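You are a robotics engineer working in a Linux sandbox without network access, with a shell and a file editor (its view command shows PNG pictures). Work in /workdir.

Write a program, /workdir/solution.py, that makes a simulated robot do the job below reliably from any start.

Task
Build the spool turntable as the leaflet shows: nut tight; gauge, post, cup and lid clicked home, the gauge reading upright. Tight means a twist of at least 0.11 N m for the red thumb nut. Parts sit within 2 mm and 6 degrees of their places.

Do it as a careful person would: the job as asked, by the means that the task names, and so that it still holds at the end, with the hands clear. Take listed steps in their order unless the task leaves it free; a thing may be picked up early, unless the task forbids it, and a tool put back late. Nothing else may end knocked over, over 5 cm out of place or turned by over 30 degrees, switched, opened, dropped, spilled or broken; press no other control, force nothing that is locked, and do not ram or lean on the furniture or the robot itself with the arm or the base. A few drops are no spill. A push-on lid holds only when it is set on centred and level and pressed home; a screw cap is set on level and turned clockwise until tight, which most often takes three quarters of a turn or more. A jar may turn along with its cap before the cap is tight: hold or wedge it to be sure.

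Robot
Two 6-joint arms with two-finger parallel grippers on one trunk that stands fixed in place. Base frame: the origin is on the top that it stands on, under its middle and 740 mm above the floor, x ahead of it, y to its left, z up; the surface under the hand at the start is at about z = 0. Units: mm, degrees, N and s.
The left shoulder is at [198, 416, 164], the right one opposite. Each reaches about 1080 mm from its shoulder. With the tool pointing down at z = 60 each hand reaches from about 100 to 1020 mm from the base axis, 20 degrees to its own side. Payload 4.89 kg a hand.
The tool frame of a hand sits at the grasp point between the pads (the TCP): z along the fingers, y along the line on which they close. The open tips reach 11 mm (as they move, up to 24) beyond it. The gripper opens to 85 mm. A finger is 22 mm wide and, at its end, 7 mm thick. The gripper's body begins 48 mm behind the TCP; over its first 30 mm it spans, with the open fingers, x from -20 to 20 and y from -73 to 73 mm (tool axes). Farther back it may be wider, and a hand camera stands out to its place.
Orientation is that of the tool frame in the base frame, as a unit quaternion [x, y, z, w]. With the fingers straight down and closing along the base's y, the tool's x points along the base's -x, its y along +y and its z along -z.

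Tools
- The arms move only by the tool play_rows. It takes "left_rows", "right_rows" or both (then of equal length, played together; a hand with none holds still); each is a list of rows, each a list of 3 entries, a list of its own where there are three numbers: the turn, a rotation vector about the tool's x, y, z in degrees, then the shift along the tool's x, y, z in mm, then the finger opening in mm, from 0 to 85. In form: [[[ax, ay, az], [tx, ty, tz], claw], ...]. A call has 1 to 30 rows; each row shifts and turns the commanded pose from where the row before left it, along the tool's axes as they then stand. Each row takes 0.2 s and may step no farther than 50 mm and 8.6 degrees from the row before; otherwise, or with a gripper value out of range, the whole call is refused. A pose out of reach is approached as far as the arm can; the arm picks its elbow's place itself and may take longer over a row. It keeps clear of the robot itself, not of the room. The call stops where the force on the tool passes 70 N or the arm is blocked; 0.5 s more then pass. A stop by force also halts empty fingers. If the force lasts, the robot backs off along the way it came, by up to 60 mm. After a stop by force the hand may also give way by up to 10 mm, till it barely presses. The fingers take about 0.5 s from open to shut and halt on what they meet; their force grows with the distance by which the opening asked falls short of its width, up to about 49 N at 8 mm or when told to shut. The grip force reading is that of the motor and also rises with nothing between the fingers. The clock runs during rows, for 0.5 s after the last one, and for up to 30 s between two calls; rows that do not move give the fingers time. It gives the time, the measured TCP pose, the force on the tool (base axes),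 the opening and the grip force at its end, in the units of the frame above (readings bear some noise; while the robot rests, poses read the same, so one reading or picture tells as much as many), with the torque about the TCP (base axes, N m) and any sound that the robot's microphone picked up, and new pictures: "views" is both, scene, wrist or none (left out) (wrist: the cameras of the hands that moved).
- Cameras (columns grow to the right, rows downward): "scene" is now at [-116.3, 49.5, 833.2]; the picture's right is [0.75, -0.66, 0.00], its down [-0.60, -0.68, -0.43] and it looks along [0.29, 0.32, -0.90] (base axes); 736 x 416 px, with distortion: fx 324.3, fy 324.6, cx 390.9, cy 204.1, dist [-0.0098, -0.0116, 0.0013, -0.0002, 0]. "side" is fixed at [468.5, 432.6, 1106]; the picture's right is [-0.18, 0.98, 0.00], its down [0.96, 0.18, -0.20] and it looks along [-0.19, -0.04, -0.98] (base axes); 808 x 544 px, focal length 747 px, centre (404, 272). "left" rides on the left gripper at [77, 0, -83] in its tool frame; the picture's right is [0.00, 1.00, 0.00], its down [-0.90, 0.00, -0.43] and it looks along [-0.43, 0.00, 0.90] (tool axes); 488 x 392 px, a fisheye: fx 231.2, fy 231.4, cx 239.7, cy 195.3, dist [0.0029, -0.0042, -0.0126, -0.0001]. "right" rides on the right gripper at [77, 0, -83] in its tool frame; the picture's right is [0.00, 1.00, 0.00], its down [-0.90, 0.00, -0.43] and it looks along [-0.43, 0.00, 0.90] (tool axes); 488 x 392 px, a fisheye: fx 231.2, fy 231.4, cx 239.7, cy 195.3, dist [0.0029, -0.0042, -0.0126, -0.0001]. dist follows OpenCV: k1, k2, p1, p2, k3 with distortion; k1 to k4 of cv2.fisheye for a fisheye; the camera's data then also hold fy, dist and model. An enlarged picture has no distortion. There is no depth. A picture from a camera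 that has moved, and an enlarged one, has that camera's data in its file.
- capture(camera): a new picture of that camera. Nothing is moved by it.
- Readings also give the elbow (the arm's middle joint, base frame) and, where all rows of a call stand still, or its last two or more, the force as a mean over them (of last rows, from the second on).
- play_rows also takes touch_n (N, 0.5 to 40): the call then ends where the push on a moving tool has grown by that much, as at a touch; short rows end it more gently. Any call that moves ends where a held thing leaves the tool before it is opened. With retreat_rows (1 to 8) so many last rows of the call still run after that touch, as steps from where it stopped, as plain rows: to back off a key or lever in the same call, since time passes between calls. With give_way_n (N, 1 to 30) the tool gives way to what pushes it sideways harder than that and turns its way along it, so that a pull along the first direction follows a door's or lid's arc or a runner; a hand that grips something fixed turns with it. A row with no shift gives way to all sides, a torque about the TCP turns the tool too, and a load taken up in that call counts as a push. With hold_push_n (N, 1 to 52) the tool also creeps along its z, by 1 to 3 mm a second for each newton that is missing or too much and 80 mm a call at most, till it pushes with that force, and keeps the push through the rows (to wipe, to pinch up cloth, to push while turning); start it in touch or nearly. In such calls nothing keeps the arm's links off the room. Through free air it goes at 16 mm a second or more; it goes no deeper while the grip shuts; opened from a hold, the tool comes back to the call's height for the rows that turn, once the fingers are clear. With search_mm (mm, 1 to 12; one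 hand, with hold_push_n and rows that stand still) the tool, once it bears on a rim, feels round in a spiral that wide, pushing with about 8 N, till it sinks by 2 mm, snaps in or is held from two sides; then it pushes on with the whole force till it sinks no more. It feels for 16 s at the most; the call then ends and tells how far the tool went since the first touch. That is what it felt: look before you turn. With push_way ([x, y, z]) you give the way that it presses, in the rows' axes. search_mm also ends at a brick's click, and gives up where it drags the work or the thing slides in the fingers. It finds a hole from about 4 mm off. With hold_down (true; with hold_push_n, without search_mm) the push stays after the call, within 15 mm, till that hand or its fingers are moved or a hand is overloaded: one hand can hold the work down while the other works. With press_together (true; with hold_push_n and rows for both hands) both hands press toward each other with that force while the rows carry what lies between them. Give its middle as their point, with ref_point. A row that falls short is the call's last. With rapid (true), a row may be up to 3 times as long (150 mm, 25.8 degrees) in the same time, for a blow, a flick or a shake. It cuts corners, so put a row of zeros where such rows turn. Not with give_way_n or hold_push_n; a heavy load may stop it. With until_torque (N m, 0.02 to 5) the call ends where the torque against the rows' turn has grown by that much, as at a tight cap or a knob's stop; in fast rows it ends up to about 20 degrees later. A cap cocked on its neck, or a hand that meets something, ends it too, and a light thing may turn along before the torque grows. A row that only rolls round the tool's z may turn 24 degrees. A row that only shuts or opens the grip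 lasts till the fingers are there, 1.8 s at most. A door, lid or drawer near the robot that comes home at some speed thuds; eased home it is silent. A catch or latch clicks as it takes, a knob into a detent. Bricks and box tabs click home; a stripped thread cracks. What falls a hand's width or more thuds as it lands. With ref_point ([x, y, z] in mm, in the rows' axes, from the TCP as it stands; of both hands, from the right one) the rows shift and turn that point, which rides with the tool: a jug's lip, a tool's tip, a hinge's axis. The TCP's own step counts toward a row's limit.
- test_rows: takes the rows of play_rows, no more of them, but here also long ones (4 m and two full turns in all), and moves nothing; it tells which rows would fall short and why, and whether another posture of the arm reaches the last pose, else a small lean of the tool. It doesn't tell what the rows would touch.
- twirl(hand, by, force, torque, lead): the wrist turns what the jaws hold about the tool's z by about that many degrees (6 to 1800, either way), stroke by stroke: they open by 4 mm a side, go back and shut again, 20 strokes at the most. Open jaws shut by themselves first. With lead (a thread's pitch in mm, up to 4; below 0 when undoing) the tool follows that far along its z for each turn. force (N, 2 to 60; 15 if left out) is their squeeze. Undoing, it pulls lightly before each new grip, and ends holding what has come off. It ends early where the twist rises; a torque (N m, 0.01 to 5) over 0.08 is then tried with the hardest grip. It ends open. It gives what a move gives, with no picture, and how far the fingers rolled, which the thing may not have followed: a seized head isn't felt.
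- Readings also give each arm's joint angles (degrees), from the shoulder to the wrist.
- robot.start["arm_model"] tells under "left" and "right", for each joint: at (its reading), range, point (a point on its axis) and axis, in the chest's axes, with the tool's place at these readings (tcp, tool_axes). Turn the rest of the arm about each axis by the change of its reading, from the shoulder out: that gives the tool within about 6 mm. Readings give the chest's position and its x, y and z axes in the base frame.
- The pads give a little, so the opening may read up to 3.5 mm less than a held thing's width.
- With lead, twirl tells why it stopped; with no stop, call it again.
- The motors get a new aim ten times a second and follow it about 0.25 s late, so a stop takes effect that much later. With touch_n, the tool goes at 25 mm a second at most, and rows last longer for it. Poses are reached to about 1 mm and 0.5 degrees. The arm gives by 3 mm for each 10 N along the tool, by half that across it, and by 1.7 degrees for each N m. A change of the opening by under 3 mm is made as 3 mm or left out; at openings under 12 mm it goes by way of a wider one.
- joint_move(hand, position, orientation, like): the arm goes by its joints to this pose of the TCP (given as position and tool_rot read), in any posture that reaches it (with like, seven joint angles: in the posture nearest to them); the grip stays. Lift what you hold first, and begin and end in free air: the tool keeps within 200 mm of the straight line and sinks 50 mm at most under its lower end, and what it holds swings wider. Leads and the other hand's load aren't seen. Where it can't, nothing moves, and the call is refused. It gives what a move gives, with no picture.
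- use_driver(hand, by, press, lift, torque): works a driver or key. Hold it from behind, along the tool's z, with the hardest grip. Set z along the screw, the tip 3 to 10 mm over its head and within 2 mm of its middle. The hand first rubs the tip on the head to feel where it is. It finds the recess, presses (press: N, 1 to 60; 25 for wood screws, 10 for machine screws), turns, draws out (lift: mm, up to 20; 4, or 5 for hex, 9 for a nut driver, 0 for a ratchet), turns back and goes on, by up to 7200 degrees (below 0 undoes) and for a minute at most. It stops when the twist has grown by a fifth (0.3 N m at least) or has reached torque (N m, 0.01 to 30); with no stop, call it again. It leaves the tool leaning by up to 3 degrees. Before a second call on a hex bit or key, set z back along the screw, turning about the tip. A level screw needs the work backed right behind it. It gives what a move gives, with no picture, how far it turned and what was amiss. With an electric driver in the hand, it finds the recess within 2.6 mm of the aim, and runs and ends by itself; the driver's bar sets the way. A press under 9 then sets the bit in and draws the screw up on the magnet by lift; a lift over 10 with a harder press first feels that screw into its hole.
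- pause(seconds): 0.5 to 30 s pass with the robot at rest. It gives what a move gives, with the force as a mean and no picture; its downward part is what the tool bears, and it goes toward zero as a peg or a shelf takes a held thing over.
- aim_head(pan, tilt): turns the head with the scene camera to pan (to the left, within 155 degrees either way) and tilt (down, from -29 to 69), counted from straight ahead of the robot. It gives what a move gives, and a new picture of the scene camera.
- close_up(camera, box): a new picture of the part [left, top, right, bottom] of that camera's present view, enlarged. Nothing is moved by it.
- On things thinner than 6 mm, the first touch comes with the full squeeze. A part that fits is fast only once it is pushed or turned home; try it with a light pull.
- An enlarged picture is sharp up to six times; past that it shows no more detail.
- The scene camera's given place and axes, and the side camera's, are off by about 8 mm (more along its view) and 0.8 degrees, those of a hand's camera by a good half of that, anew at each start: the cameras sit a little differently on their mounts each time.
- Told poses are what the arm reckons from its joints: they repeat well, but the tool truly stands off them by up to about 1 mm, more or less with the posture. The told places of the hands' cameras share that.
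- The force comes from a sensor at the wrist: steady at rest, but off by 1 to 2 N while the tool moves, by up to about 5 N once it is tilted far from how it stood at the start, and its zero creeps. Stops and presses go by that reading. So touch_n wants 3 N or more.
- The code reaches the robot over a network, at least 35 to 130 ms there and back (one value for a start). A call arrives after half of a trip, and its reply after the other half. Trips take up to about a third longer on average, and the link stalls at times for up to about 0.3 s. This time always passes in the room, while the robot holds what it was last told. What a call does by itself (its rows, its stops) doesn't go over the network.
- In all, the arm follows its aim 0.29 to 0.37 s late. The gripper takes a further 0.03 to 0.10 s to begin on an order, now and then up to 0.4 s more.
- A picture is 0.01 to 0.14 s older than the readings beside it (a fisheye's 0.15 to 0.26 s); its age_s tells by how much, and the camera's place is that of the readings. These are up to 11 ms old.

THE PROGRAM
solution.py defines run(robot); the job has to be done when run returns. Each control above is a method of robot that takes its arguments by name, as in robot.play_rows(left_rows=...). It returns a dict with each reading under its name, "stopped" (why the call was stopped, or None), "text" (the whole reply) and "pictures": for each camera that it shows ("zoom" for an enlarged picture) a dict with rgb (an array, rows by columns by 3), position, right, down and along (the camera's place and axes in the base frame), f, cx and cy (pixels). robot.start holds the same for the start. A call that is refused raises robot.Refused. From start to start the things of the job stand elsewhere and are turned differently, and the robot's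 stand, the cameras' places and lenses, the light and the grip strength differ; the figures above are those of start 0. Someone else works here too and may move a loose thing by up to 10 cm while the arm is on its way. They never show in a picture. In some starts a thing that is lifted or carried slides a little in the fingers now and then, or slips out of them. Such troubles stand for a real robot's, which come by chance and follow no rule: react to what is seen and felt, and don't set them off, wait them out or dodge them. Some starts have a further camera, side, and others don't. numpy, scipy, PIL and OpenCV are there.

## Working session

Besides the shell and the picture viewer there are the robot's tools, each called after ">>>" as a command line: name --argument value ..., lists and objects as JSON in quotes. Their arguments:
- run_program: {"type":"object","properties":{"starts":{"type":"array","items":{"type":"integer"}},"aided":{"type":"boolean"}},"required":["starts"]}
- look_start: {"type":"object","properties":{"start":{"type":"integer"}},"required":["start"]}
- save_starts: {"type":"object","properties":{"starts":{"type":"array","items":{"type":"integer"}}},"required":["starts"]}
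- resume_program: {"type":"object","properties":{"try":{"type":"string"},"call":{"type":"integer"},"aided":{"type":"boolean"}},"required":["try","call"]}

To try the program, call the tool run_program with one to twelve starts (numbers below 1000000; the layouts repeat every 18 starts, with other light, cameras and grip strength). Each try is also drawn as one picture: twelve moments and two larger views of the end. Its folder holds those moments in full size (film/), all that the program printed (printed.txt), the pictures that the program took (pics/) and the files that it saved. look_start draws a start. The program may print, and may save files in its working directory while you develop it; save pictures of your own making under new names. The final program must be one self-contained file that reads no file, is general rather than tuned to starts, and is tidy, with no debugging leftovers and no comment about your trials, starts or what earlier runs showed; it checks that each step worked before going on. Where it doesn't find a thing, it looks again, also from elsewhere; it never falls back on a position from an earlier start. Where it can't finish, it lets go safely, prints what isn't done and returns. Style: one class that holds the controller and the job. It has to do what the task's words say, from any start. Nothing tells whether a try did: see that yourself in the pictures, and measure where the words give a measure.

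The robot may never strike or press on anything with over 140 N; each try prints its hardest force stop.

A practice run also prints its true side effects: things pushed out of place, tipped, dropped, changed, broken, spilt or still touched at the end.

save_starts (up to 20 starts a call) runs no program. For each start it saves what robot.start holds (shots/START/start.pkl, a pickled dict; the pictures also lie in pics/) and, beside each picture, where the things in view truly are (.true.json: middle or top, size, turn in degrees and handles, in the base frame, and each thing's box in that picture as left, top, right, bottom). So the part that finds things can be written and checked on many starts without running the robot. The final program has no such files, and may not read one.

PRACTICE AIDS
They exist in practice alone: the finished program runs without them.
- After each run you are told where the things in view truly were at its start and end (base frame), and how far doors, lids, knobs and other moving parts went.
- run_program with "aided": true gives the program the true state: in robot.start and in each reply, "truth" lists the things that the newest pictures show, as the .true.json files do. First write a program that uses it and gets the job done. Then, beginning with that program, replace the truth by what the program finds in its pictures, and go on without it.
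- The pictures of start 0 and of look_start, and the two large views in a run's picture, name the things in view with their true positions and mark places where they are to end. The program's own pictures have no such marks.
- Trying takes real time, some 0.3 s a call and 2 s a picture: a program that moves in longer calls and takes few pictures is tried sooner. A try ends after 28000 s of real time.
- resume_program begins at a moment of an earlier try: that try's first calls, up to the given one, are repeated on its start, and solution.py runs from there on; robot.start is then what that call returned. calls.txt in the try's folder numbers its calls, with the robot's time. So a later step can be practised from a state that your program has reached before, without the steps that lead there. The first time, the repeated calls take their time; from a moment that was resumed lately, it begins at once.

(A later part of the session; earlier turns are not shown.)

```bash
cd /workdir/dev; sed -n 325,368p p1_geometry.py; cat p3_find.py
```

```text
def tipping(item):
    """The ways in which a round thing can move: three shifts, and two tips about its middle."""
    tips = [np.r_[np.cross(np.radians(axis), item.pos - middle_of(item)), axis] for axis in item.rot.T[:2]]
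    return np.vstack([IN_SPACE, tips])


def ways_to_fall(kind):
    """The turns from upright, as rotation vectors, from which a dropped part is matched."""
    tilts = [15, 30] if kind in DISCS else [25, 60, 90] if kind in REVERSIBLE else [25, 60, 90, 120, 155]
    spins = [tilt * np.array([cos(radians(a)), sin(radians(a)), 0])
             for tilt in tilts for a in range(0, 360, 30 if tilt == 90 else 60)]
    return [(0, 0, 0)] + spins + [(180, 0, 0)] * (kind not in REVERSIBLE + DISCS)


def unsteadiness(part, rot):
    """How poorly a part ends up if let go in this orientation: under 1 if it is sure to
    stand, 1.5 if it lies on its side, more if it may end upside down."""
    tilt = tilt_of(rot)
    tilt = min(tilt, 180 - tilt) if part.kind in REVERSIBLE else tilt
    steady = degrees(atan2(part.shape.reach, part.shape.top / 2))
    return min(tilt / (0.75 * steady), 1.5 + abs(tilt - 90) / (90 - steady))


def move_together(things, shift, spin):
    """Turns the things about the first one's origin, then shifts them."""
    pivot = things[0].pos.copy()
    for each in things:
        each.pos = pivot + spin @ (each.pos - pivot) + shift
        each.rot = spin @ each.rot


def gaps(item, points):
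    """The distances of points from a thing; below 0 inside it."""
    local = (points - item.pos) @ item.rot
    solids = [(np.linalg.norm(local[..., :2] - d.at, axis=-1) - d.radius, d)
              for d in item.shape.drums if d.radius]
    plate = item.shape.plate
    if plate:
        edge = np.abs(local[..., :2]) - plate.half + plate.corner
        solids.append((np.linalg.norm(np.maximum(edge, 0), axis=-1)
                       + np.minimum(edge.max(-1), 0) - plate.corner, plate))
    nearest = np.inf
    for beside, solid in solids:

    def known(self, kind):
        return next((item for item in self.things if item.kind == kind), None)

    def fit_on_table(self, view, subjects, shift, swing=0.0):
        """Matches things that stand upright, within a shift and a turn. A loose cage or
        gauge may be turned any way."""
        first = subjects[0]
        if first.kind in ("cage", "gauge") and first.on is None:
            self.match([view], subjects, ON_TABLE, (shift, shift))
            trials = [thing(first.kind, first.pos, turn([0, 0, yaw]) @ first.rot)
                      for yaw in range(0, min(180, first.shape.repeat), 20)]
            first.rot = max(trials, key=lambda each: self.match(
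                [view], [each], ON_TABLE_TURNING, (1.5, 1.5, 12))).rot
            if first.kind == "gauge" and figures_on_top(view, first) < 0:
                first.rot = turn([0, 0, 180]) @ first.rot
            shift, swing = 1.5, 2
        if swing and first.shape.repeat:
            return self.match([view], subjects, ON_TABLE_TURNING, (shift, shift, swing))
        return self.match([view], subjects, ON_TABLE, (shift, shift))

    def has_room(self, item):
        """Whether a thing could stand where it seems to, beside the known ones."""
        inner = min(item.shape.plate.half) if item.shape.reach > 60 else item.shape.reach
        points = np.vstack([ring(item.pos, share * inner, 1, 8)[0] for share in (0.1, 0.7)])
        return all(gaps(other, points).min() > 0 for other in self.things)

    def spot(self, subjects, views, around, reach):
        """Moves a thing, with all it carries, to its best sighting round a point.
        Returns whether there is a good one."""
        first = subjects[0]
        guesses = [(suits, place, view) for view in views
                   for suits, place in likely_places(view, first.kind, around, reach)
                   if self.has_room(place)]
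        best, least = None, 0.3
        for suits, place, view in sorted(guesses, key=lambda guess: -guess[0])[:10]:
            for half_turn in (0, 180) if first.kind == "base" else (0,):
                copies = [Record(**vars(item)) for item in subjects]
                move_together(copies, place.pos - first.pos,
                              turn([0, 0, half_turn]) @ place.rot @ first.rot.T)
                score = self.fit_on_table(view, copies, max(12, first.shape.reach / 9), 7)
                score *= self.colour_share(view, copies) * np.sqrt(suits)
                if score > least and self.has_room(copies[0]):
                    best, least = copies[0], score
        self.note('spot', first.kind, least, best.pos if best else None)
        if best:
            move_together(subjects, best.pos - first.pos, best.rot @ first.rot.T)
        return best is not None

    def overlook(self, hand, places):
        """Pictures from above the places, each given as x, y and the tool's yaw."""
        self.bring_in(hand)
        views = []
        for x, y, yaw in places:
            with suppress(LookupError):
                self.travel(hand, np.array([x, y, 285.0]), stance(yaw), 85, TALLEST + 60)
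                views.append(self.look(hand))
        return views

    def take_stock(self, views, kinds):
        """Adds the things of these kinds that the views show; returns the kinds not found."""
        missing = []
        for kind in kinds:
            item = thing(kind, np.zeros(3))
            around, reach = ((520, 450), 100) if kind == "leaflet" else (TABLE_MIDDLE, 480)
            if self.spot([item], views, around, reach):
                self.things.append(item)
                if kind == "leaflet":
                    self.walls[0] = item.pos[0] + 130
            else:
                missing.append(kind)
        return missing

    def search(self, hand, kinds, views=()):
        """Finds things of these kinds in the views, or else from further lookouts."""
        missing = self.take_stock(views, kinds) if views else kinds
        for each in sorted(SIDES, key=lambda name: name != hand):
            for places in (LOOKOUTS[each][3:], LOOKOUTS[each][:3]):
                if missing:
                    missing = self.take_stock(self.overlook(each, places), missing)
        for kind in missing:
            if kind in ("leaflet", "base", "tray"):
                raise LookupError(f"the {kind} is not to be seen")
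            self.hunt(hand, thing(kind, (*TABLE_MIDDLE, 0)))

    def find_again(self, hand, item):
        """Finds a thing that is no longer where it was, with all that it carries."""
        subjects = self.group(item)
        self.things = [other for other in self.things if all(other is not each for each in subjects)]
        try:
            for each in sorted(SIDES, key=lambda name: name != hand):
                for place in sorted(LOOKOUTS[each], key=lambda at: hypot(*(item.pos[:2] - at[:2]))):
                    if self.spot(subjects, self.overlook(each, [place]), item.pos, 140):
                        return
            raise LookupError(f"the {item.kind} is not to be seen")
        finally:
            self.things += subjects

    def survey(self):
        """Calibrates both cameras and finds the whole kit."""
        views = []
        for hand, kind in (("right", "gauge"), ("left", "cage")):
            views += self.overlook(hand, LOOKOUTS[hand][:3])
            del self.things[len(FIXTURES):]
            self.take_stock(views, ["leaflet"])
            self.search(hand, [kind], views)
            for tries_left in (2, 1, 0):
                self.bring_in(hand)
                if self.calibrate(hand, self.known(kind)):
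                    break
                if not tries_left:
                    raise RuntimeError(f"the {hand} camera could not be calibrated")
                self.find_again(hand, self.known(kind))
            for view in (view for view in views if view.hand == hand):
                view.pos = view.pos - self.table[hand] * UP
                mount_view(view, self.mount[hand])
        del self.things[len(FIXTURES):]
        self.search("left", KIT, views)
        tray = self.known("tray")
        for seat in TRAY_SEATS:
            ball = thing("ball", tray.pos + tray.rot @ (*seat, tray.shape.plate.top))
            ball.on = tray
            self.things.append(ball)

    def face(self, hand, point, swing, pitch, distance):
        """Takes the hand to look along the tool at a point, as nearly as may be from the
        side, slope and distance that are asked."""
        facing = degrees(atan2(point[1] - 420 * SIDES[hand], point[0] - 60))
        points = hand_points(85)
        changes = product((0, 15, -15, 30, -30, 50, -50, 80, -80, 120, -120), (0, -10, 10, -20, -30), (0, 25, 60))
        for more_swing, more_pitch, further in sorted(changes, key=lambda c: np.abs(c) @ (1, 2.5, 0.6)):
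            rot = stance(facing + swing + more_swing, pitch + more_pitch)
            pos = point - (distance + further) * rot[:, 2]
            swept = points @ rot.T + pos
            sight_line = np.linspace(pos + rot @ CAMERA_AT, np.array([*point[:2], TALLEST + 35]), 12)
            if (wrist_roll(hand, pos, rot) is not None and self.misgiving(hand, pos, rot) < 20
                    and swept[:, 2].min() > TALLEST
                    and self.room(swept).min() > 25 and self.room(sight_line).min() > 15):
                with suppress(LookupError):
                    return self.travel(hand, pos, rot, 85, TALLEST + 35)
        raise LookupError(f"the {hand} hand cannot get a view")

    def calibrate(self, hand, mark):
        """Finds how the camera sits on the hand, and the table's height, from several
        views of one part. Returns whether all the views agree."""
        views, start, guess = [], mark.pos.copy(), np.zeros(10)
        spread = np.array([5, 5, 5, 0.5, 0.5, 0.5, 50, 50, 1.0, 200])

        def misses(view, guess):
            mount_view(view, guess[:6])
            local, pixels, normals = view.seen
            points = local @ turn([0, 0, guess[9]]).T + start + guess[6:9]
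            across = ((pixels - project(view, points)) * normals).sum(1)
            return across * np.linalg.norm(start - view.eye) / view.focal[0]

        for wish in CALIBRATION_VIEWS:
            self.face(hand, start + mark.shape.top * UP, *wish)
            view = self.look(hand, mark.pos + mark.shape.top / 2 * UP, mark.shape.reach + 18)
            if not views:
                self.fit_on_table(view, [mark], 16)
                guess[9] = heading(mark.rot)
            self.match([view], [mark], IN_SPACE, (10, 10, 14))
            score = self.match([view], [mark], IN_SPACE_TURNING, (1.5, 1.5, 4, 3))
            self.note('calibrate', score, mark.pos, heading(mark.rot))
            if score < 0.5:
                break
            view.seen = ((view.seen[0] - mark.pos) @ mark.rot, *view.seen[1:])
            views.append(view)
            for scale in (5, 1, 0.3, 0.15):
                now, *nudged = (np.concatenate([misses(view, guess + nudge) for view in views])
                                for nudge in np.vstack([np.zeros(10), np.eye(10) / 100]))
                slopes = np.vstack([100 * (now - np.array(nudged)).T, np.diag(0.3 / spread)])
                guess += robust_step(slopes, np.r_[now, -0.3 * guess / spread], scale, np.zeros(10))
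            self.mount[hand] = guess[:6].copy()
            mark.pos, mark.rot = start + guess[6:9], turn([0, 0, guess[9]])
        mark.pos[2] = 0.0
        errors = [np.median(np.abs(misses(view, guess))) for view in views]
        self.note('mount', guess, np.array(errors))
        if len(views) < len(CALIBRATION_VIEWS) or max(errors) > 0.4:
            self.mount[hand] = np.zeros(6)
            return False
        self.table[hand] = guess[8]
        self.aim[hand] = (self.aim[hand][0] - guess[8] * UP, self.aim[hand][1])
        return True

    # ----------------------------------------------------------------------- finding a lost part

    def surface(self, points):
        """For each point: the height of the flat top under it, and the number of the thing
        that this belongs to (-1 for the table)."""
        heights, owners = np.zeros(points.shape[:-1]), np.full(points.shape[:-1], -1)
        for number, item in enumerate(self.things):
            if item.kind in ("base", "tray", *DISCS):
                local, form = ((points - item.pos) @ item.rot)[..., :2], item.shape
                if form.plate:
                    tops = [((np.abs(local) < form.plate.half).all(-1), form.plate.top)]
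                else:
                    solid = np.all([np.linalg.norm(local - d.at, axis=-1) >= d.bore for d in form.drums], 0)
                    tops = [(solid & (np.linalg.norm(local, axis=-1) < d.radius), d.top) for d in form.drums]
                for inside, top in tops:
                    higher = inside & (heights < item.pos[2] + top)
                    heights[higher], owners[higher] = item.pos[2] + top, number
        return heights, owners

    def in_the_open(self, view, points):
        """Which points are in sight with no known thing even near the line to them."""
        seen = self.in_sight(view, points, []) & (points[:, 1] > KIT_BORDER)
        for height in (3, 8, 14, 21, 30, 40, 52, 66):
            rays = view.eye - points[seen]
            seen[seen] = self.room(points[seen] + rays * height / rays[:, 2:]) > 2.5
        return seen

    def strangers(self, view, part, around, reach, cell=2.0):
        """The middles of the patches round a point that no known thing explains and that
        might be this part, the likeliest first."""
        form, steps = part.shape, np.arange(-reach, reach, cell)
        ground = np.dstack([*np.meshgrid(around[0] + steps, around[1] + steps), np.zeros((len(steps),) * 2)])
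        ground[..., 2], owners = self.surface(ground)
        outer, height = hypot(form.reach, form.top / 2) + 5, min(form.reach, form.top / 2)
        if part.kind == "ball":
            ground += BALL_RADIUS * UP
            seen, scores = self.in_the_open(view, ground.reshape(-1, 3)), np.zeros(owners.shape)
            scores.flat[seen] = shine(view, ground.reshape(-1, 3)[seen]) - 1.15 if seen.any() else 0
        else:
            pixels = project(view, ground)
            seen = self.in_the_open(view, ground.reshape(-1, 3) + 0.2 * UP).reshape(owners.shape)
            suits = sample(colour_mask(view, form.colour), pixels) * seen
            light = sample(view.soft.max(2) ** 2, pixels)
            for number in np.unique(owners[seen & (owners >= 0)]):
                cells = seen & (owners == number)
                if suits[cells].mean() > 0.6:
                    suits[cells] = light[cells] > 1.5 * np.median(light[cells])
            if form.colour == "grey":
                cells = seen & (owners < 0)
                suits[cells] = 1 - sample(colour_mask(view, "mat"), pixels)[cells]
            offsets = np.arange(-(outer + 10) // cell, (outer + 10) // cell + 1) * cell
            radii = np.hypot(*np.meshgrid(offsets, offsets))
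            inside, rim = (cv2.filter2D(suits, -1, mask / mask.sum(), borderType=cv2.BORDER_CONSTANT)
                           for mask in (radii < 0.85 * form.reach, (radii > outer) & (radii < outer + 10)))
            scores, rays = inside * (1 - 1.5 * rim), view.eye - ground
            ground += rays * height / rays[..., 2:]
        found = []
        while len(found) < 10 and scores.max() > 0.2:
            row, column = np.unravel_index(scores.argmax(), scores.shape)
            found.append(ground[row, column])
            self.note('stranger', found[-1], float(scores.max()))
            cv2.circle(scores, (int(column), int(row)), int(outer / cell), 0, -1)
        return found

    def likeness(self, views, part, score):
        """An edge score, marked down if the part lacks its colour or cuts into its floor."""
        points = skin(part.shape) @ part.rot.T + part.pos
        sunk = (self.surface(points)[0] - points[:, 2]).clip(0).mean() + max(0, -2 - points[:, 2].min())
        points += 0.3 * (middle_of(part) - points)
        shares = [sample(colour_mask(view, part.shape.colour), project(view, points)[None]).mean()
                  for view in views]
        return score * min(1, 2.5 * np.mean(shares)) - 0.05 * sunk

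    def make_out(self, hand, part, guess):
        """Looks at a place from two sides. If the part is there, finds how it lies."""
        views, size = [], hypot(part.shape.reach, part.shape.top / 2)
        for swing in (-45, 45):
            self.face(hand, guess, swing, 0, 75)
            views.append(self.look(hand, guess, size + 18))
        if part.kind == "ball":
            middle = (self.strangers(views[-1], part, guess, 12, 0.5) or [guess])[0]
            part.pos, part.rot = middle - BALL_RADIUS * UP, np.eye(3)
            score = self.match(views, [part], IN_SPACE, (4, 4, 4))
            self.note('made out', part.kind, score, part.pos, [shine(view, part.pos[None] + 8 * UP) for view in views])
            return score > 0.2 and gleams(views, part)
        results = []
        for spin in ways_to_fall(part.kind):
            part.rot = turn(spin)
            part.pos = guess - part.shape.top / 2 * part.rot[:, 2]
            self.match(views, [part], IN_SPACE, (14, 14, 14))
            if not any(spin):
                self.fit_on_table(views[-1], [part], 2)
            score = self.match(views, [part], tipping(part), (3, 3, 3, 18, 18))
            results.append((self.likeness(views, part, score), part.pos, part.rot))
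        score, part.pos, part.rot = max(results, key=lambda each: each[0] + 0.08 * (tilt_of(each[2]) < 6))
        if part.kind in REVERSIBLE and part.rot[2, 2] < 0:
            part.pos, part.rot = part.pos + part.shape.top * part.rot[:, 2], part.rot @ turn([180, 0, 0])
        self.note('made out', part.kind, score, part.pos, part.rot[:, 2], sorted({(round(float(r[0]), 2), 10 * round(tilt_of(r[2]) / 10)) for r in results})[::-1][:5])
        if tilt_of(part.rot) < 6:
            part.rot = np.eye(3)
            self.fit_on_table(views[-1], [part], 2)
        return score > 0.33

    def hunt(self, hand, part, guesses=()):
        """Finds a part wherever and however it lies: at the guessed middles, round its last
        known place, or else anywhere on the table."""
        last, tried = (part.pos, part.rot), []
        around = part.pos * [1, 1, 0] + 20 * UP
        outlooks = [(each, place) for each in sorted(SIDES, key=lambda name: name != hand) for place
                    in [-40, 50] + sorted(LOOKOUTS[each], key=lambda at: hypot(*(around[:2] - at[:2])))]
        self.things = [item for item in self.things if item is not part]
        try:
            for hand, place in outlooks:
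                with suppress(LookupError):
                    if place in LOOKOUTS[hand]:
                        view, reach = self.overlook(hand, [place])[0], 280
                        around = np.array([*place[:2], 20.0])
                    else:
                        self.bring_in(hand)
                        self.face(hand, last[0] * [1, 1, 0], place, -10, 150)
                        view, reach, around = self.look(hand), 190, last[0]
                    self.note('outlook', hand, place)
                    for guess in [*guesses, *self.strangers(view, part, around, reach)]:
                        if (self.room(guess[None])[0] > -4
                                and all(np.linalg.norm(guess - other) > 10 for other in tried)):
                            with suppress(LookupError):
                                if self.make_out(hand, part, guess) and all(
                                        np.linalg.norm(middle_of(twin) - middle_of(part)) > part.shape.reach
                                        for twin in self.things if twin.kind == part.kind):
                                    floor = self.surface(skin(part.shape) + part.pos)[0].max()
                                    if not tilt_of(part.rot) and abs(part.pos[2] - floor) < 4:
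                                        part.pos[2] = floor
                                    return
                                tried.append(guess)
            part.pos, part.rot = last
            raise LookupError(f"the {part.kind} is not to be seen")
        finally:
            self.things.append(part)

    def note(self, *words):
        pass
```

```bash
cd /workdir/dev; sed -n 1,320p p4_job.py
```

```text
    # ----------------------------------------------------------------------- planning

    def effort(self, hand, pos, rot, opening, rise, ignore=()):
        """How awkward it is to come straight down to a pose: infinite if it is out of
        reach or the hand would touch something, else more the less room there is."""
        rolls = [wrist_roll(hand, pos + height * UP, rot) for height in (0, rise)]
        if None in rolls:
            return np.inf
        points = hand_points(opening)
        rooms = self.room(points @ rot.T + [[pos], [pos + 9 * UP]], ignore)
        exact, raised = (rooms - CLEARANCE * (points[:, 2] < -32)).min(1)
        if min(exact, raised) < 0.4:
            return np.inf
        return (20 / min(raised, 10) + abs(rolls[0]) / 90 + abs(pitch_of(rot)) / 15
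                + 2 * (not well_in_reach(hand, pos, rot)) + self.misgiving(hand, pos, rot))

    def mounted(self, kind):
        return next((item for item in self.group(self.known("base")) if item.kind == kind), None)

    def loose(self, kind):
        """The part of this kind that is to be mounted next."""
        base = self.known("base")
        parts = [item for item in self.things if item.kind == kind and item.on is not base]
        return min(parts, key=lambda item: np.linalg.norm(item.pos - base.pos))

    def goal(self, step):
        """Where the foot of a step's part is to end."""
        support = self.mounted(step.support)
        return np.array([*(support.pos + support.rot @ (*step.site, 0))[:2], step.seat])

    def on_site(self, step, part):
        """Whether a part stands in a step's site, though maybe not quite down."""
        miss = part.pos - self.goal(step)
        askew = wrap(heading(part.rot) - heading(self.known("base").rot), part.shape.repeat or 1)
        return (hypot(*miss[:2]) < 3 and -8 < miss[2] < max(step.entry - step.seat - 3, 4)
                and tilt_of(part.rot) < 6 and abs(askew) < 4.5)

    def seat_pose(self, step, grip, yaw, pitch):
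        """The tool's pose when a part, held in this grip, is on its seat at this yaw.
        The pitch is free for a ball alone."""
        if step.kind != "ball":
            rot = self.known("base").rot @ turn([0, 0, yaw]) @ grip.rot.T
            return self.goal(step) - rot @ grip.pos, rot
        rot = stance(yaw, pitch)
        pos = self.goal(step) + BALL_RADIUS * UP - rot @ (grip.pos + BALL_RADIUS * grip.rot[:, 2])
        lowest = (hand_points(2 * BALL_RADIUS) @ rot[2]).min() + pos[2]
        return pos + max(0, step.entry + 1.5 - lowest) * UP, rot

    def seating(self, step, grip):
        """The effort of seating a part held in this grip, and the best yaw and pitch for it."""
        form, options = grip.part.shape, []
        for facing in product(range(0, 360, form.repeat or 15), PITCHES if step.kind == "ball" else [0]):
            pos, rot = self.seat_pose(step, grip, *facing)
            lookout = pos + turn([0, 0, heading(rot)]) @ (form.reach + 30, 0, step.hover - step.seat)
            effort = self.effort(step.hand, pos, rot, form.grip[0] + RELEASE,
                                 step.hover - step.seat, [grip.part])
            options.append((effort + 1.5 * (not well_in_reach(step.hand, lookout, rot)), facing))
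        return min(options)

    def seatable(self, step, shift=np.zeros(3)):
        """Whether the step's hand could seat its part, were the base shifted by so much."""
        subjects, part = self.group(self.known("base")), thing(step.kind, np.zeros(3))
        move_together(subjects, shift, np.eye(3))
        possible = any(self.seating(step, grip_on(step.hand, part, *grip_pose(part, yaw, pitch)))[0] < np.inf
                       for pitch in PITCHES[:3] for yaw in range(0, part.shape.repeat or 1, 30))
        move_together(subjects, -shift, np.eye(3))
        return possible

    def plan(self, step, part):
        """The yaw and pitch at which a part is most easily both picked up and seated;
        None if it doesn't stand upright or there is no such grip."""
        if tilt_of(part.rot) > 1:
            return None
        best, least = None, np.inf
        for pitch in (0,) if step.kind == "nut" else PITCHES:
            seatings = {}
            for yaw in range(0, 360, 15):
                pos, rot = grip_pose(part, yaw, pitch)
                effort = self.effort(step.hand, pos, rot, part.shape.grip[0] + APPROACH, TALLEST, [part])
                effort += abs(pitch) * (part.kind in ("ball", "spool"))
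                if effort < least:
                    key = yaw % (part.shape.repeat or 15)
                    if key not in seatings:
                        seatings[key] = self.seating(step, grip_on(step.hand, part, pos, rot))[0]
                    if effort + seatings[key] < least:
                        best, least = (yaw, pitch), effort + seatings[key]
        self.note('plan', step.kind, best, float(least))
        return best

    def workplace(self, steps):
        """The easiest shift of the base that brings the next steps, and if possible all, in
        reach; and the loose parts that are in its way."""
        base = self.known("base")
        rim = np.vstack([line((*first, 2), (*second, 2), 8)[0] for first, second in
                         zip(BASE_CORNERS, np.roll(BASE_CORNERS, 1, 0))]) @ base.rot.T + base.pos
        others = [item for item in self.things if item is not base and item.on is not base]
        best, least = None, np.inf
        for x, y in sorted(product(range(-120, 121, 8), repeat=2), key=np.linalg.norm):
            shift, cost = np.array([x, y, 0.0]), hypot(x, y)
            if cost < least and all(in_reach(step, base.pos + shift, base.rot, 14) for step in run_of(steps)):
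                spaces = [gaps(item, rim + np.linspace(0, shift, 8)[:, None]).min(1) for item in others]
                struck = [space.min() < min(3, space[0] - 1) for space in spaces]
                cramp = max(20 - space[-1] for space, hit in zip(spaces, struck) if not hit)
                cost += 150 * sum(struck) + 1.5 * max(0, cramp)
                cost += 50 * (not all(in_reach(step, base.pos + shift, base.rot, 14) for step in steps))
                if (cost < least and all(item.shape.grip for item in compress(others, struck))
                        and self.seatable(steps[0], shift) and self.seatable(steps[0], 0.6 * shift)):
                    best, least = (shift, list(compress(others, struck))), cost
        if best is None:
            raise LookupError("there is no free place for the base within reach")
        return best

    def resting_poses(self, step, grip):
        """Tool poses that stand a held part on a free place, near where it was taken from,
        at which the step's hand can take it again."""
        part, tray = grip.part, self.known("tray")
        if part.kind == "ball":
            places = np.c_[TRAY_SEATS, np.full(len(TRAY_SEATS), tray.shape.plate.top)] @ tray.rot.T + tray.pos
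        else:
            places = np.c_[[grip.origin[:2], *FREE_PLACES], np.zeros(len(FREE_PLACES) + 1)]
        others = [item for item in self.things if item is not part and (item is not tray or part.kind != "ball")]
        space = np.min([gaps(item, places + 4 * UP) - 50 * (item.kind == "base" and part.kind != "ball")
                        for item in others], axis=0) - part.shape.reach
        costs = np.linalg.norm(places - grip.origin, axis=1) + 6 * (40 - space).clip(0)
        pitch = resting_pitch(grip)[0]
        points = np.vstack([skin(part.shape) @ grip.rot.T + grip.pos,
                            hand_points(part.shape.grip[0] + RELEASE) + [0, 0, 1]])
        height = -(points @ stance(0, pitch)[2]).min()
        for place in places[[k for k in np.argsort(costs) if space[k] > 4]]:
            poses = [(place - rot @ grip.pos * [1, 1, 0] + height * UP, rot)
                     for rot in (stance(yaw, pitch) for yaw in range(0, 360, 30))]
            efforts = [self.effort(grip.hand, pos + UP, rot, part.shape.grip[0] + RELEASE, TALLEST, [part])
                       + np.linalg.norm(turn_between(self.aim[grip.hand][1], rot)) / 90 for pos, rot in poses]
            if min(efforts) < np.inf and in_reach(step, place - np.r_[step.where, step.seat], np.eye(3)):
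                yield poses[np.argmin(efforts)]

    # ----------------------------------------------------------------------- checking

    def close_look(self, hand, item, margin):
        """An enlarged picture that takes in a part and a margin round it."""
        return self.look(hand, middle_of(item), hypot(item.shape.reach, item.shape.top / 2) + margin)

    def sight(self, hand, part, shift, least):
        """Matches a standing part, with the tray if that carries it, in a close picture.
        Returns whether it is there."""
        subjects = self.group(part.on or part)
        before = subjects[0].pos, subjects[0].rot
        view = self.close_look(hand, part, shift + 4)
        score = self.fit_on_table(view, subjects, shift)
        there = score > 0.2 and gleams([view], part) if part.kind == "ball" else score > least
        self.note('sight', part.kind, score, there, subjects[0].pos - before[0], heading(part.rot))
        if not there:
            move_together(subjects, before[0] - subjects[0].pos, before[1] @ subjects[0].rot.T)
        return there

    def sight_base(self, view, shift=4, swing=2, support="base"):
        """Matches the base with all that is on it, or one support that it carries.
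        Returns whether that is where it was thought to be, give or take a little."""
        subjects = self.group(self.mounted(support))
        before = subjects[0].pos, subjects[0].rot
        score = self.fit_on_table(view, subjects, shift, swing)
        self.note('base' if view.dist is not None else 'support', score, (subjects[0].pos - before[0]) @ view.rot, subjects[0].pos, heading(subjects[0].rot))
        if score < 0.22:
            move_together(subjects, before[0] - subjects[0].pos, before[1] @ subjects[0].rot.T)
        return score >= 0.22

    def locate_base(self, hand):
        """Goes to where the whole base is in plain view and finds just where it stands."""
        for _ in range(3):
            base = self.known("base")
            self.bring_in(hand)
            self.face(hand, base.pos + 40 * UP, 0, -15, 110)
            if self.sight_base(self.look(hand), 10, 5):
                return
            self.find_again(hand, base)
        raise LookupError("the base cannot be made out")

    def steady(self):
        """Whether the held part lies in the fingers as it did at the first such look.
        A small slide is measured and allowed for; a ball finds its pocket anyway."""
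        grip, part = self.held, self.follow_hand()
        if part.kind == "ball":
            return True
        view = self.close_look(grip.hand, part, 8)
        if part.marks is None:
            part.marks = marks_on(view, part)
            grip.score = self.agreement(view, [part])
            self.note('marks', len(part.marks[0]), grip.score)
            return True
        still = self.agreement(view, [part])
        ways = np.zeros((3, 6))
        ways[0, :3], ways[1, :3], ways[2, 3:] = view.rot[:, 0], view.rot[:, 2], view.rot[:, 1]
        moved = self.match([view], [part], ways, (3, 3, 6))
        seen = grip_on(grip.hand, part, view.pos, view.rot)
        self.note('in hand', still / grip.score, moved / grip.score, seen.pos - grip.pos, turn_between(grip.rot.T, seen.rot.T)[1], self.state[grip.hand + '_width'])
        if moved > max(0.75 * grip.score, still + 0.07):
            self.note('SLID')
            grip.pos, grip.rot = seen.pos, seen.rot
            return True
        self.follow_hand()
        return still > 0.45 * grip.score

    def check_grip(self):
        if not self.steady():
            raise RuntimeError(f"the {self.held.part.kind} has slid in the fingers")

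    def seen_on_site(self, hand, step, part):
        """Whether a close picture shows a part on the site where it was put."""
        view, before = self.close_look(hand, part, 8), (part.pos, part.rot)
        if part.kind == "ball":
            self.note('placed', gleams([view], part), self.agreement(view, [part]), shine(view, part.pos[None] + 8 * UP))
            return gleams([view], part)
        ways, spans = (IN_SPACE_TURNING, (2, 2, 3, 6)) if part.shape.repeat else (IN_SPACE, (2, 2, 3))
        score = self.match([view], [part], ways, spans)
        there = score > 0.33 and self.on_site(step, part)
        self.note('placed', score, there, (part.pos - before[0]) @ view.rot, wrap(heading(part.rot) - heading(before[1])))
        part.pos, part.rot = before
        return there

    def inspect(self, hand):
        """Looks whether the parts that merely rest in their sites are still there, as far as
        they are uncovered. The step of one that is not counts as undone again."""
        self.locate_base(hand)
        view = self.look(hand)
        for step in self.steps:
            part = step.part
            if part and part.kind in ("pod", "ball", "felt"):
                rim = ring(part.pos, part.shape.reach, part.pos[2] + part.shape.top, 8)[0]
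                if self.in_sight(view, rim, [part]).all() and not self.seen_on_site(hand, step, part):
                    part.on = step.part = None

    # ----------------------------------------------------------------------- handling

    def come_down(self, hand, pos, rot, height, point):
        """Lowers the tool to a pose, or until it touches something.
        From `height` on, a point of the tool keeps exactly over its place."""
        target = pos + rot @ point
        stopped = self.play(hand, [(pos + height * UP, rot)], pace=4, rest=3, touch_n=6)
        here, axes = self.pose(hand)
        miss = (target - here - axes @ point) * [1, 1, 0]
        if not stopped and np.linalg.norm(miss) > 0.4:
            pos = pos + miss
            stopped = self.play(hand, [(pos + height * UP, rot)], rest=3)
        if not stopped:
            self.play(hand, [(pos, rot)], pace=3, rest=2, touch_n=5)

    def press(self, hand, force, **options):
        """Pushes straight down with a force until the tool sinks no more."""
        for _ in range(5):
            before, clicked = self.pose(hand)[0][2], self.clicked
            self.play(hand, [], rest=8, hold_push_n=force, push_way=(-self.aim[hand][1][2]).tolist(), **options)
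            self.aim[hand] = self.pose(hand)
            self.note('pressed', force, options, before - self.aim[hand][0][2], np.array(self.state[hand + "_ft_force"]), self.clicked)
            if options or self.clicked != clicked or before - self.aim[hand][0][2] < 1:
                return

    def rise(self, hand, height):
        pos, rot = self.aim[hand]
        self.glide(hand, [(pos + height * UP, rot)], 12)

    def grasp(self, hand, part, pos, rot):
        """Comes down on a part from just above it and closes the fingers."""
        width = part.shape.grip[0]
        self.tried.append((hand, pos, rot, 2))
        self.glide(hand, [(np.array([*pos[:2], self.aim[hand][0][2] - 6]), rot)])
        if self.play(hand, [(pos, rot)], pace=4, rest=2, touch_n=6):
            raise RuntimeError(f"the fingers met something on their way to the {part.kind}")
        self.set_fingers(hand, FELT_PINCH if part.kind == "felt" else 0)
        self.play(hand, [], rest=2)
        self.note('grip', part.kind, self.state[hand + "_width"], self.state[hand + "_gripper_force"], np.array(self.state[hand + "_ft_force"]), self.pose(hand)[0] - pos)
        if not 0.55 * width < self.state[hand + "_width"] < width + 3:
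            raise RuntimeError(f"the fingers did not close on the {part.kind}")

    def draw_out(self):
        """Moves the held part a little to the side if anything overhangs it."""
        hand, part = self.held.hand, self.follow_hand()
        pos, rot = self.aim[hand]
        fingers = hand_points(self.state[hand + "_width"]) @ rot.T + pos + 2 * UP
        points = skin(part.shape) @ part.rot.T + part.pos
        sweep = points[points[:, 2] > middle_of(part)[2]] + np.arange(2, 40, 4)[:, None, None] * UP
        shifts = [np.array([x, y, 0.0]) for x, y in product((0, -7, 7), repeat=2)]
        shift = max((each for each in shifts if not each.any() or self.room(fingers + each, [part]).min() > 0),
                    key=lambda each: min(2, self.room(sweep + each, [part]).min()))
        if shift.any():
            self.note('draw out', shift)
            self.play(hand, [(pos + shift + UP, rot)], pace=2, rest=2, touch_n=6)

    def shift_base(self, steps):
        """Slides the base, by its stud or platter, to where the next steps are in reach.
        Loose parts in its way are stood aside first."""
        base, (shift, in_the_way) = self.known("base"), self.workplace(steps)
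        for part in in_the_way:
            step = next(step for step in steps if step.kind == part.kind)
            self.hunt(step.hand, part, [middle_of(part)])
            self.take_up(step, part)
            self.back_off(step)
            self.hunt(step.hand, part, [middle_of(part)])

        def handle():
            return self.mounted("platter") or thing("stud", base.pos + base.rot @ (*STUD, 0))

        opening, options = handle().shape.grip[0] + 20, []
        for hand, yaw, pitch in product(SIDES, range(0, 360, 15), (20, *PITCHES)):
            pos, rot = grip_pose(handle(), yaw, pitch)
            if well_in_reach(hand, pos + shift, rot):
                effort = self.effort(hand, pos, rot, opening, 50, [handle()])
                options.append((effort + 3 * (hand != steps[0].hand), hand, (yaw, pitch)))
        effort, hand, facing = min(options, default=(np.inf, None, None))
        self.note('shift', shift, hand, facing, float(effort))
        if effort == np.inf:
            raise LookupError("the base is out of reach")
        self.locate_base(hand)
        pos, rot = grip_pose(handle(), *facing)
        self.travel(hand, pos + 45 * UP, rot, opening, TALLEST + 25)
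        if not self.sight_base(self.look(hand)):
            raise RuntimeError("the base was moved")
        pos, rot = grip_pose(handle(), *facing)
        self.grasp(hand, handle(), pos, rot)
        stopped = self.play(hand, [(pos + shift, rot)], pace=5, rest=2, touch_n=25)
```

```bash
cd /workdir/dev; sed -n 321,604p p4_job.py
```

```text
        move_together(self.group(base), (self.pose(hand)[0] - pos) * [1, 1, 0], np.eye(3))
        self.note('shifted', stopped, np.array(self.state[hand + "_ft_force"]))
        self.set_fingers(hand, opening)
        self.rise(hand, 45)

    def hover_over(self, step, part):
        """Takes the open hand to just above the best grip on a part; returns that grip's
        yaw and pitch."""
        facing, (width, low) = self.plan(step, part), part.shape.grip
        if facing is None:
            raise LookupError(f"no way to grip the {part.kind}")
        pos, rot = grip_pose(part, *facing)
        self.travel(step.hand, pos + (part.shape.top - low + 16) * UP, rot, width + APPROACH, TALLEST + 25)
        return facing

    def pick(self, step, part):
        """Grips a standing part and measures how it lies in the hand."""
        for _ in range(3):
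            facing, expected = self.hover_over(step, part), heading(part.rot)
            if not self.sight(step.hand, part, 7, 0.38):
                raise LookupError(f"the {part.kind} is not where it was")
            if abs(wrap(heading(part.rot) - expected, part.shape.repeat or 1)) < 10:
                break
        self.grasp(step.hand, part, *grip_pose(part, *facing))
        if part.kind != "ball" and not self.sight(step.hand, part, 2.5, 0.25) and part.kind == "felt":
            raise RuntimeError("the felt is not between the fingers")
        part.on, self.held = None, grip_on(step.hand, part, *self.pose(step.hand))
        self.check_grip()
        self.draw_out()

    def take_aim(self, step):
        """Carries the part to just short of its site, measures where that is and goes on
        to hover over it. Returns the tool's pose with the part on its seat."""
        hand, grip = step.hand, self.held
        effort, facing = self.seating(step, grip)
        if effort == np.inf:
            raise LookupError(f"no way to seat the {step.kind}")
        pos, rot = self.seat_pose(step, grip, *facing)
        lift, reach = (step.hover - step.seat) * UP, grip.part.shape.reach
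        points = self.carried_points(hand) @ rot.T
        stops = [pos + lift + turn([0, 0, heading(rot)]) @ (distance, 0, rise)
                 for distance in (reach + 30, reach + 15, 15, 0) for rise in (0, 15, 30)]
        stops = [stop for stop in stops if step.kind != "ball" and well_in_reach(hand, stop, rot)
                 and self.room(points + stop, [grip.part]).min() > LOAD_CLEARANCE]
        self.travel(hand, (stops or [pos + lift])[0], rot, clearance=LOAD_CLEARANCE)
        self.check_grip()
        if not self.sight_base(self.look(hand)):
            raise RuntimeError("the base was moved")
        wide = step.support in DISCS
        view = self.look(hand, self.goal(step) + (step.entry - step.seat) * UP, 60 if wide else 32)
        self.sight_base(view, 3, 4 if step.support == "cage" else 0, step.support)
        pos, rot = self.seat_pose(step, grip, *facing)
        self.travel(hand, pos + lift, rot)
        self.check_grip()
        return self.seat_pose(step, grip, *facing)

    def insert(self, step):
        """Carries the held part to its site and pushes it down on its seat.
        Returns whether it is surely home."""
        hand, depth = step.hand, step.entry - step.seat
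        pos, rot = self.take_aim(step)

        def to_go():
            return self.follow_hand().pos[2] - step.seat

        self.come_down(hand, pos - 0.5 * UP, rot, depth + 3.5, self.held.pos)
        self.note('lowered', self.state["stopped"], to_go(), np.array(self.state[hand + "_ft_force"]))
        if step.kind == "ball":
            return True
        for options in ({}, {"search_mm": 3}):
            if to_go() > depth - 3:
                self.check_grip()
                self.press(hand, 8, **options)
        if to_go() > depth - 3:
            raise RuntimeError(f"the {step.kind} did not go in")
        if step.kind == "nut":
            self.start_thread(hand)
            return False
        for force in (12, 25, 38):
            if not self.clicked if step.clicks else to_go() > 1.2:
                self.press(hand, force)
        self.note('inserted', to_go(), self.clicked)
        return self.clicked if step.clicks else self.steady() and to_go() <= 1.2

    def start_thread(self, hand):
        """Turns the held nut under a light push until a light pull finds that it has caught."""
        rot = self.aim[hand][1]
        for back in (0, -100, -100):
            pos = self.aim[hand][0]
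            self.play(hand, [(pos, rot), (pos, rot @ turn([0, 0, back]))])
            self.play(hand, [(pos, rot), (pos, rot @ turn([0, 0, 100]))], hold_push_n=6, until_torque=NUT_TORQUE)
            pos, axes = self.aim[hand] = self.pose(hand)
            self.play(hand, [(pos + 3.5 * UP, axes)], pace=1, rest=2)
            stopped = self.play(hand, [(pos + 7.5 * UP, axes)], pace=0.5, rest=2, touch_n=3)
            self.note('caught', stopped, self.pose(hand)[0] - pos, np.array(self.state[hand + "_ft_force"]))
            if stopped or self.pose(hand)[0][2] - pos[2] < 2:
                return
        raise RuntimeError("the nut did not catch its thread")

    def tighten(self, hand):
        """Turns the nut between the fingers until the twist rises."""
        for _ in range(5):
            self.call("twirl", hand=hand, by=1080, force=30, torque=NUT_TORQUE, lead=THREAD_PITCH)
            self.aim[hand] = self.pose(hand)
            self.note('twirl', self.pose(hand)[0], self.state["stopped"])
            if self.state["stopped"]:
                break
        if "rose to the torque" not in (self.state["stopped"] or ""):
            raise RuntimeError("the nut did not come tight")

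    def push_home(self, step, part):
        """Presses on a part's top with the fingertips, as hard as need be, and makes sure
        that it has clicked or is down on its seat."""
        hand, rot = step.hand, self.aim[step.hand][1]
        opening = min(85, max(0, 2 * max(part.shape.drums, key=lambda d: d.top).radius - 12))
        self.set_fingers(hand, opening)
        point = np.array([11 * np.clip(pitch_of(rot) / 5, -1, 1), 0, tip_length(opening)])
        pos = part.pos + part.shape.top * UP - rot @ point
        self.glide(hand, [(np.array([*pos[:2], self.aim[hand][0][2]]), rot)], 12)
        self.play(hand, [(pos, rot)], pace=3, rest=2, touch_n=5)
        for force in (36, 52) if step.clicks else (10,) if step.kind in ("nut", "felt") else (10, 36):
            self.press(hand, force)
            home = self.clicked if step.clicks else self.pose(hand)[0][2] - pos[2] < 1.5
            if home:
                break
        self.note('pushed', self.pose(hand)[0] - pos, self.clicked)
        self.rise(hand, 20)
        if not home:
            raise RuntimeError(f"the {part.kind} is not down on its seat")

    def finish(self, step, part, home):
        """With the fingers round a part on its site: tightens it if it is the nut, lets go
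        and makes sure that it is home."""
        base = self.known("base")
        part.pos, part.rot, part.on = self.goal(step), base.rot, base
        if step.kind == "nut":
            self.tighten(step.hand)
            part.pos[2] = NUT_HOME
        self.set_fingers(step.hand, part.shape.grip[0] + RELEASE)
        self.rise(step.hand, part.shape.top - part.shape.grip[1] + 16)
        self.sight_base(self.look(step.hand))
        if not self.seen_on_site(step.hand, step, part) and not (step.clicks and self.clicked):
            raise RuntimeError(f"the {part.kind} is not on its site")
        if not home:
            self.push_home(step, part)
        step.part = part

    # ----------------------------------------------------------------------- recovering

    def put_down(self, step):
        """Stands the held part on a free place, feeling for the table, and lets go."""
        hand = self.held.hand
        self.rise(hand, 15)
        for pos, rot in islice(self.resting_poses(step, self.held), 12):
            with suppress(LookupError):
                self.travel(hand, pos + 25 * UP, rot, clearance=DOUBTFUL_CLEARANCE)
                self.play(hand, [(pos - 12 * UP, rot)], pace=2, touch_n=4)
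                self.note('put down', pos, pitch_of(rot), self.pose(hand)[0] - pos)
                self.let_go()
                return
        raise LookupError(f"there is no free place for the {self.held.part.kind}")

    def back_off(self, step):
        """Gets the hands empty and clear after a trouble."""
        if self.held and step.clicks and self.clicked:
            self.let_go()
        if self.held:
            self.put_down(step)
        for hand in SIDES:
            if self.aim[hand][0][2] < TALLEST + 55:
                self.set_fingers(hand, max(self.opening[hand], self.state[hand + "_width"] + RELEASE))
                self.rise(hand, TALLEST + 55 - self.aim[hand][0][2])

    def take_up(self, step, part):
        """Grips a part that lies awry, or that the step's hand can't take as it stands,
        so that it can be stood up elsewhere."""
        opening, options = part.shape.grip[0] + APPROACH, []
        for hand, (pos, rot) in product(SIDES, rescue_grips(part)):
            effort = self.effort(hand, pos, rot, opening, TALLEST, [part])
            if effort < np.inf:
                poorly = resting_pitch(grip_on(hand, part, pos, rot))[1]
                options.append((effort + 20 * poorly + 4 * (hand != step.hand), hand, pos, rot))
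        for effort, hand, pos, rot in sorted(options, key=lambda each: each[0])[:8]:
            with suppress(LookupError):
                self.note('take up', hand, heading(rot), pitch_of(rot), float(effort))
                self.bring_in(hand)
                self.travel(hand, pos + 35 * UP, rot, opening, TALLEST + 25)
                self.grasp(hand, part, pos, rot)
                part.on, self.held = None, grip_on(hand, part, *self.pose(hand))
                return self.draw_out()
        raise LookupError(f"no way to grip the {part.kind}")

    def recover(self, steps, part):
        """After a trouble, finds the part and sees to it that it can be picked up again.
        If it is in the site of one of the steps already, returns that step."""
        step = steps[0]
        for _ in range(4):
            self.back_off(step)
            self.locate_base(step.hand)
            if step.clicks and self.clicked:
                part.pos, part.rot = self.goal(step), self.known("base").rot
                return step
            if part.on and part.on.kind == "tray":
                self.find_again(step.hand, part.on)
            part.on, middle = None, middle_of(part)
            guesses = [np.array([*middle[:2], self.surface(middle[None])[0][0] + part.shape.top / 2])]
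            if hypot(*(middle - self.goal(step))[:2]) < 15:
                guesses.insert(0, self.goal(step) + part.shape.top / 2 * UP)
            self.hunt(step.hand, part, guesses)
            site = next((each for each in steps if each.kind == part.kind and self.on_site(each, part)), None)
            if site or not tilt_of(part.rot) and not self.seatable(step):
                return site
            for hand in sorted(SIDES, key=lambda name: name != step.hand):
                if self.plan(Record(**{**vars(step), "hand": hand}), part):
                    step.hand = hand
                    return None
            self.take_up(step, part)
        raise RuntimeError(f"the {part.kind} could not be stood up")

    # ----------------------------------------------------------------------- building

    def get_ready(self, steps):
        """Brings in the next step's hand, and the base into its reach."""
        hand, base = steps[0].hand, self.known("base")
        if np.linalg.norm(self.aim[hand][0] - PARKING[hand][0]) < 5 or len(steps) == len(STEPS):
            self.locate_base(hand)
        if not all(in_reach(step, base.pos, base.rot) for step in run_of(steps)) or not self.seatable(steps[0]):
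            self.shift_base(steps)
            self.locate_base(hand)

    def undone(self):
        return [step for step in self.steps if not step.part]

    def mount_next(self):
        """Mounts the part of the first undone step, over and again if need be. A dropped pod
        or ball may land in the site of a later step, or knock an earlier part out of its own."""
        steps = self.undone()
        step, part = steps[0], self.loose(steps[0].kind)
        self.clicked, self.tried = False, []
        for attempt in range(ATTEMPTS):
            try:
                site = self.recover(steps, part) if attempt else None
                if site and (site.kind == "ball" or site.clicks and self.clicked):
                    part.pos, part.on, site.part = self.goal(site), self.known("base"), part
                    return
                if site:
                    self.grasp(site.hand, part, *grip_pose(part, *self.hover_over(site, part)))
                    if site.kind == "nut" and part.pos[2] > site.seat - 1.5:
                        self.start_thread(site.hand)
                    return self.finish(site, part, False)
                if attempt:
                    self.inspect(step.hand)
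                    if len(self.undone()) > len(steps):
                        return
                self.get_ready(steps)
                self.pick(step, part)
                home = self.insert(step)
                return self.finish(step, self.let_go(), home)
            except self.troubles as trouble:
                self.note('TROUBLE', trouble)
                if attempt == ATTEMPTS - 1:
                    raise

    def run(self, first=None):
        try:
            if first is None:
                self.survey()
            for _ in range(len(STEPS) + ATTEMPTS):
                self.snap(next(k for k, step in enumerate(self.steps) if not step.part))
                self.mount_next()
                if not self.undone():
                    self.inspect(STEPS[-1].hand)
                if not self.undone():
                    break
        except self.troubles as trouble:
            self.note('GAVE UP', trouble)
            print(f"Stopped, as {trouble}.")
            with suppress(*self.troubles):
                self.back_off((self.undone() or self.steps)[0])
        if self.undone():
            print("Not mounted: " + ", ".join(step.kind for step in self.undone()))
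        for hand in SIDES:
            with suppress(*self.troubles):
                self.park(hand)
```

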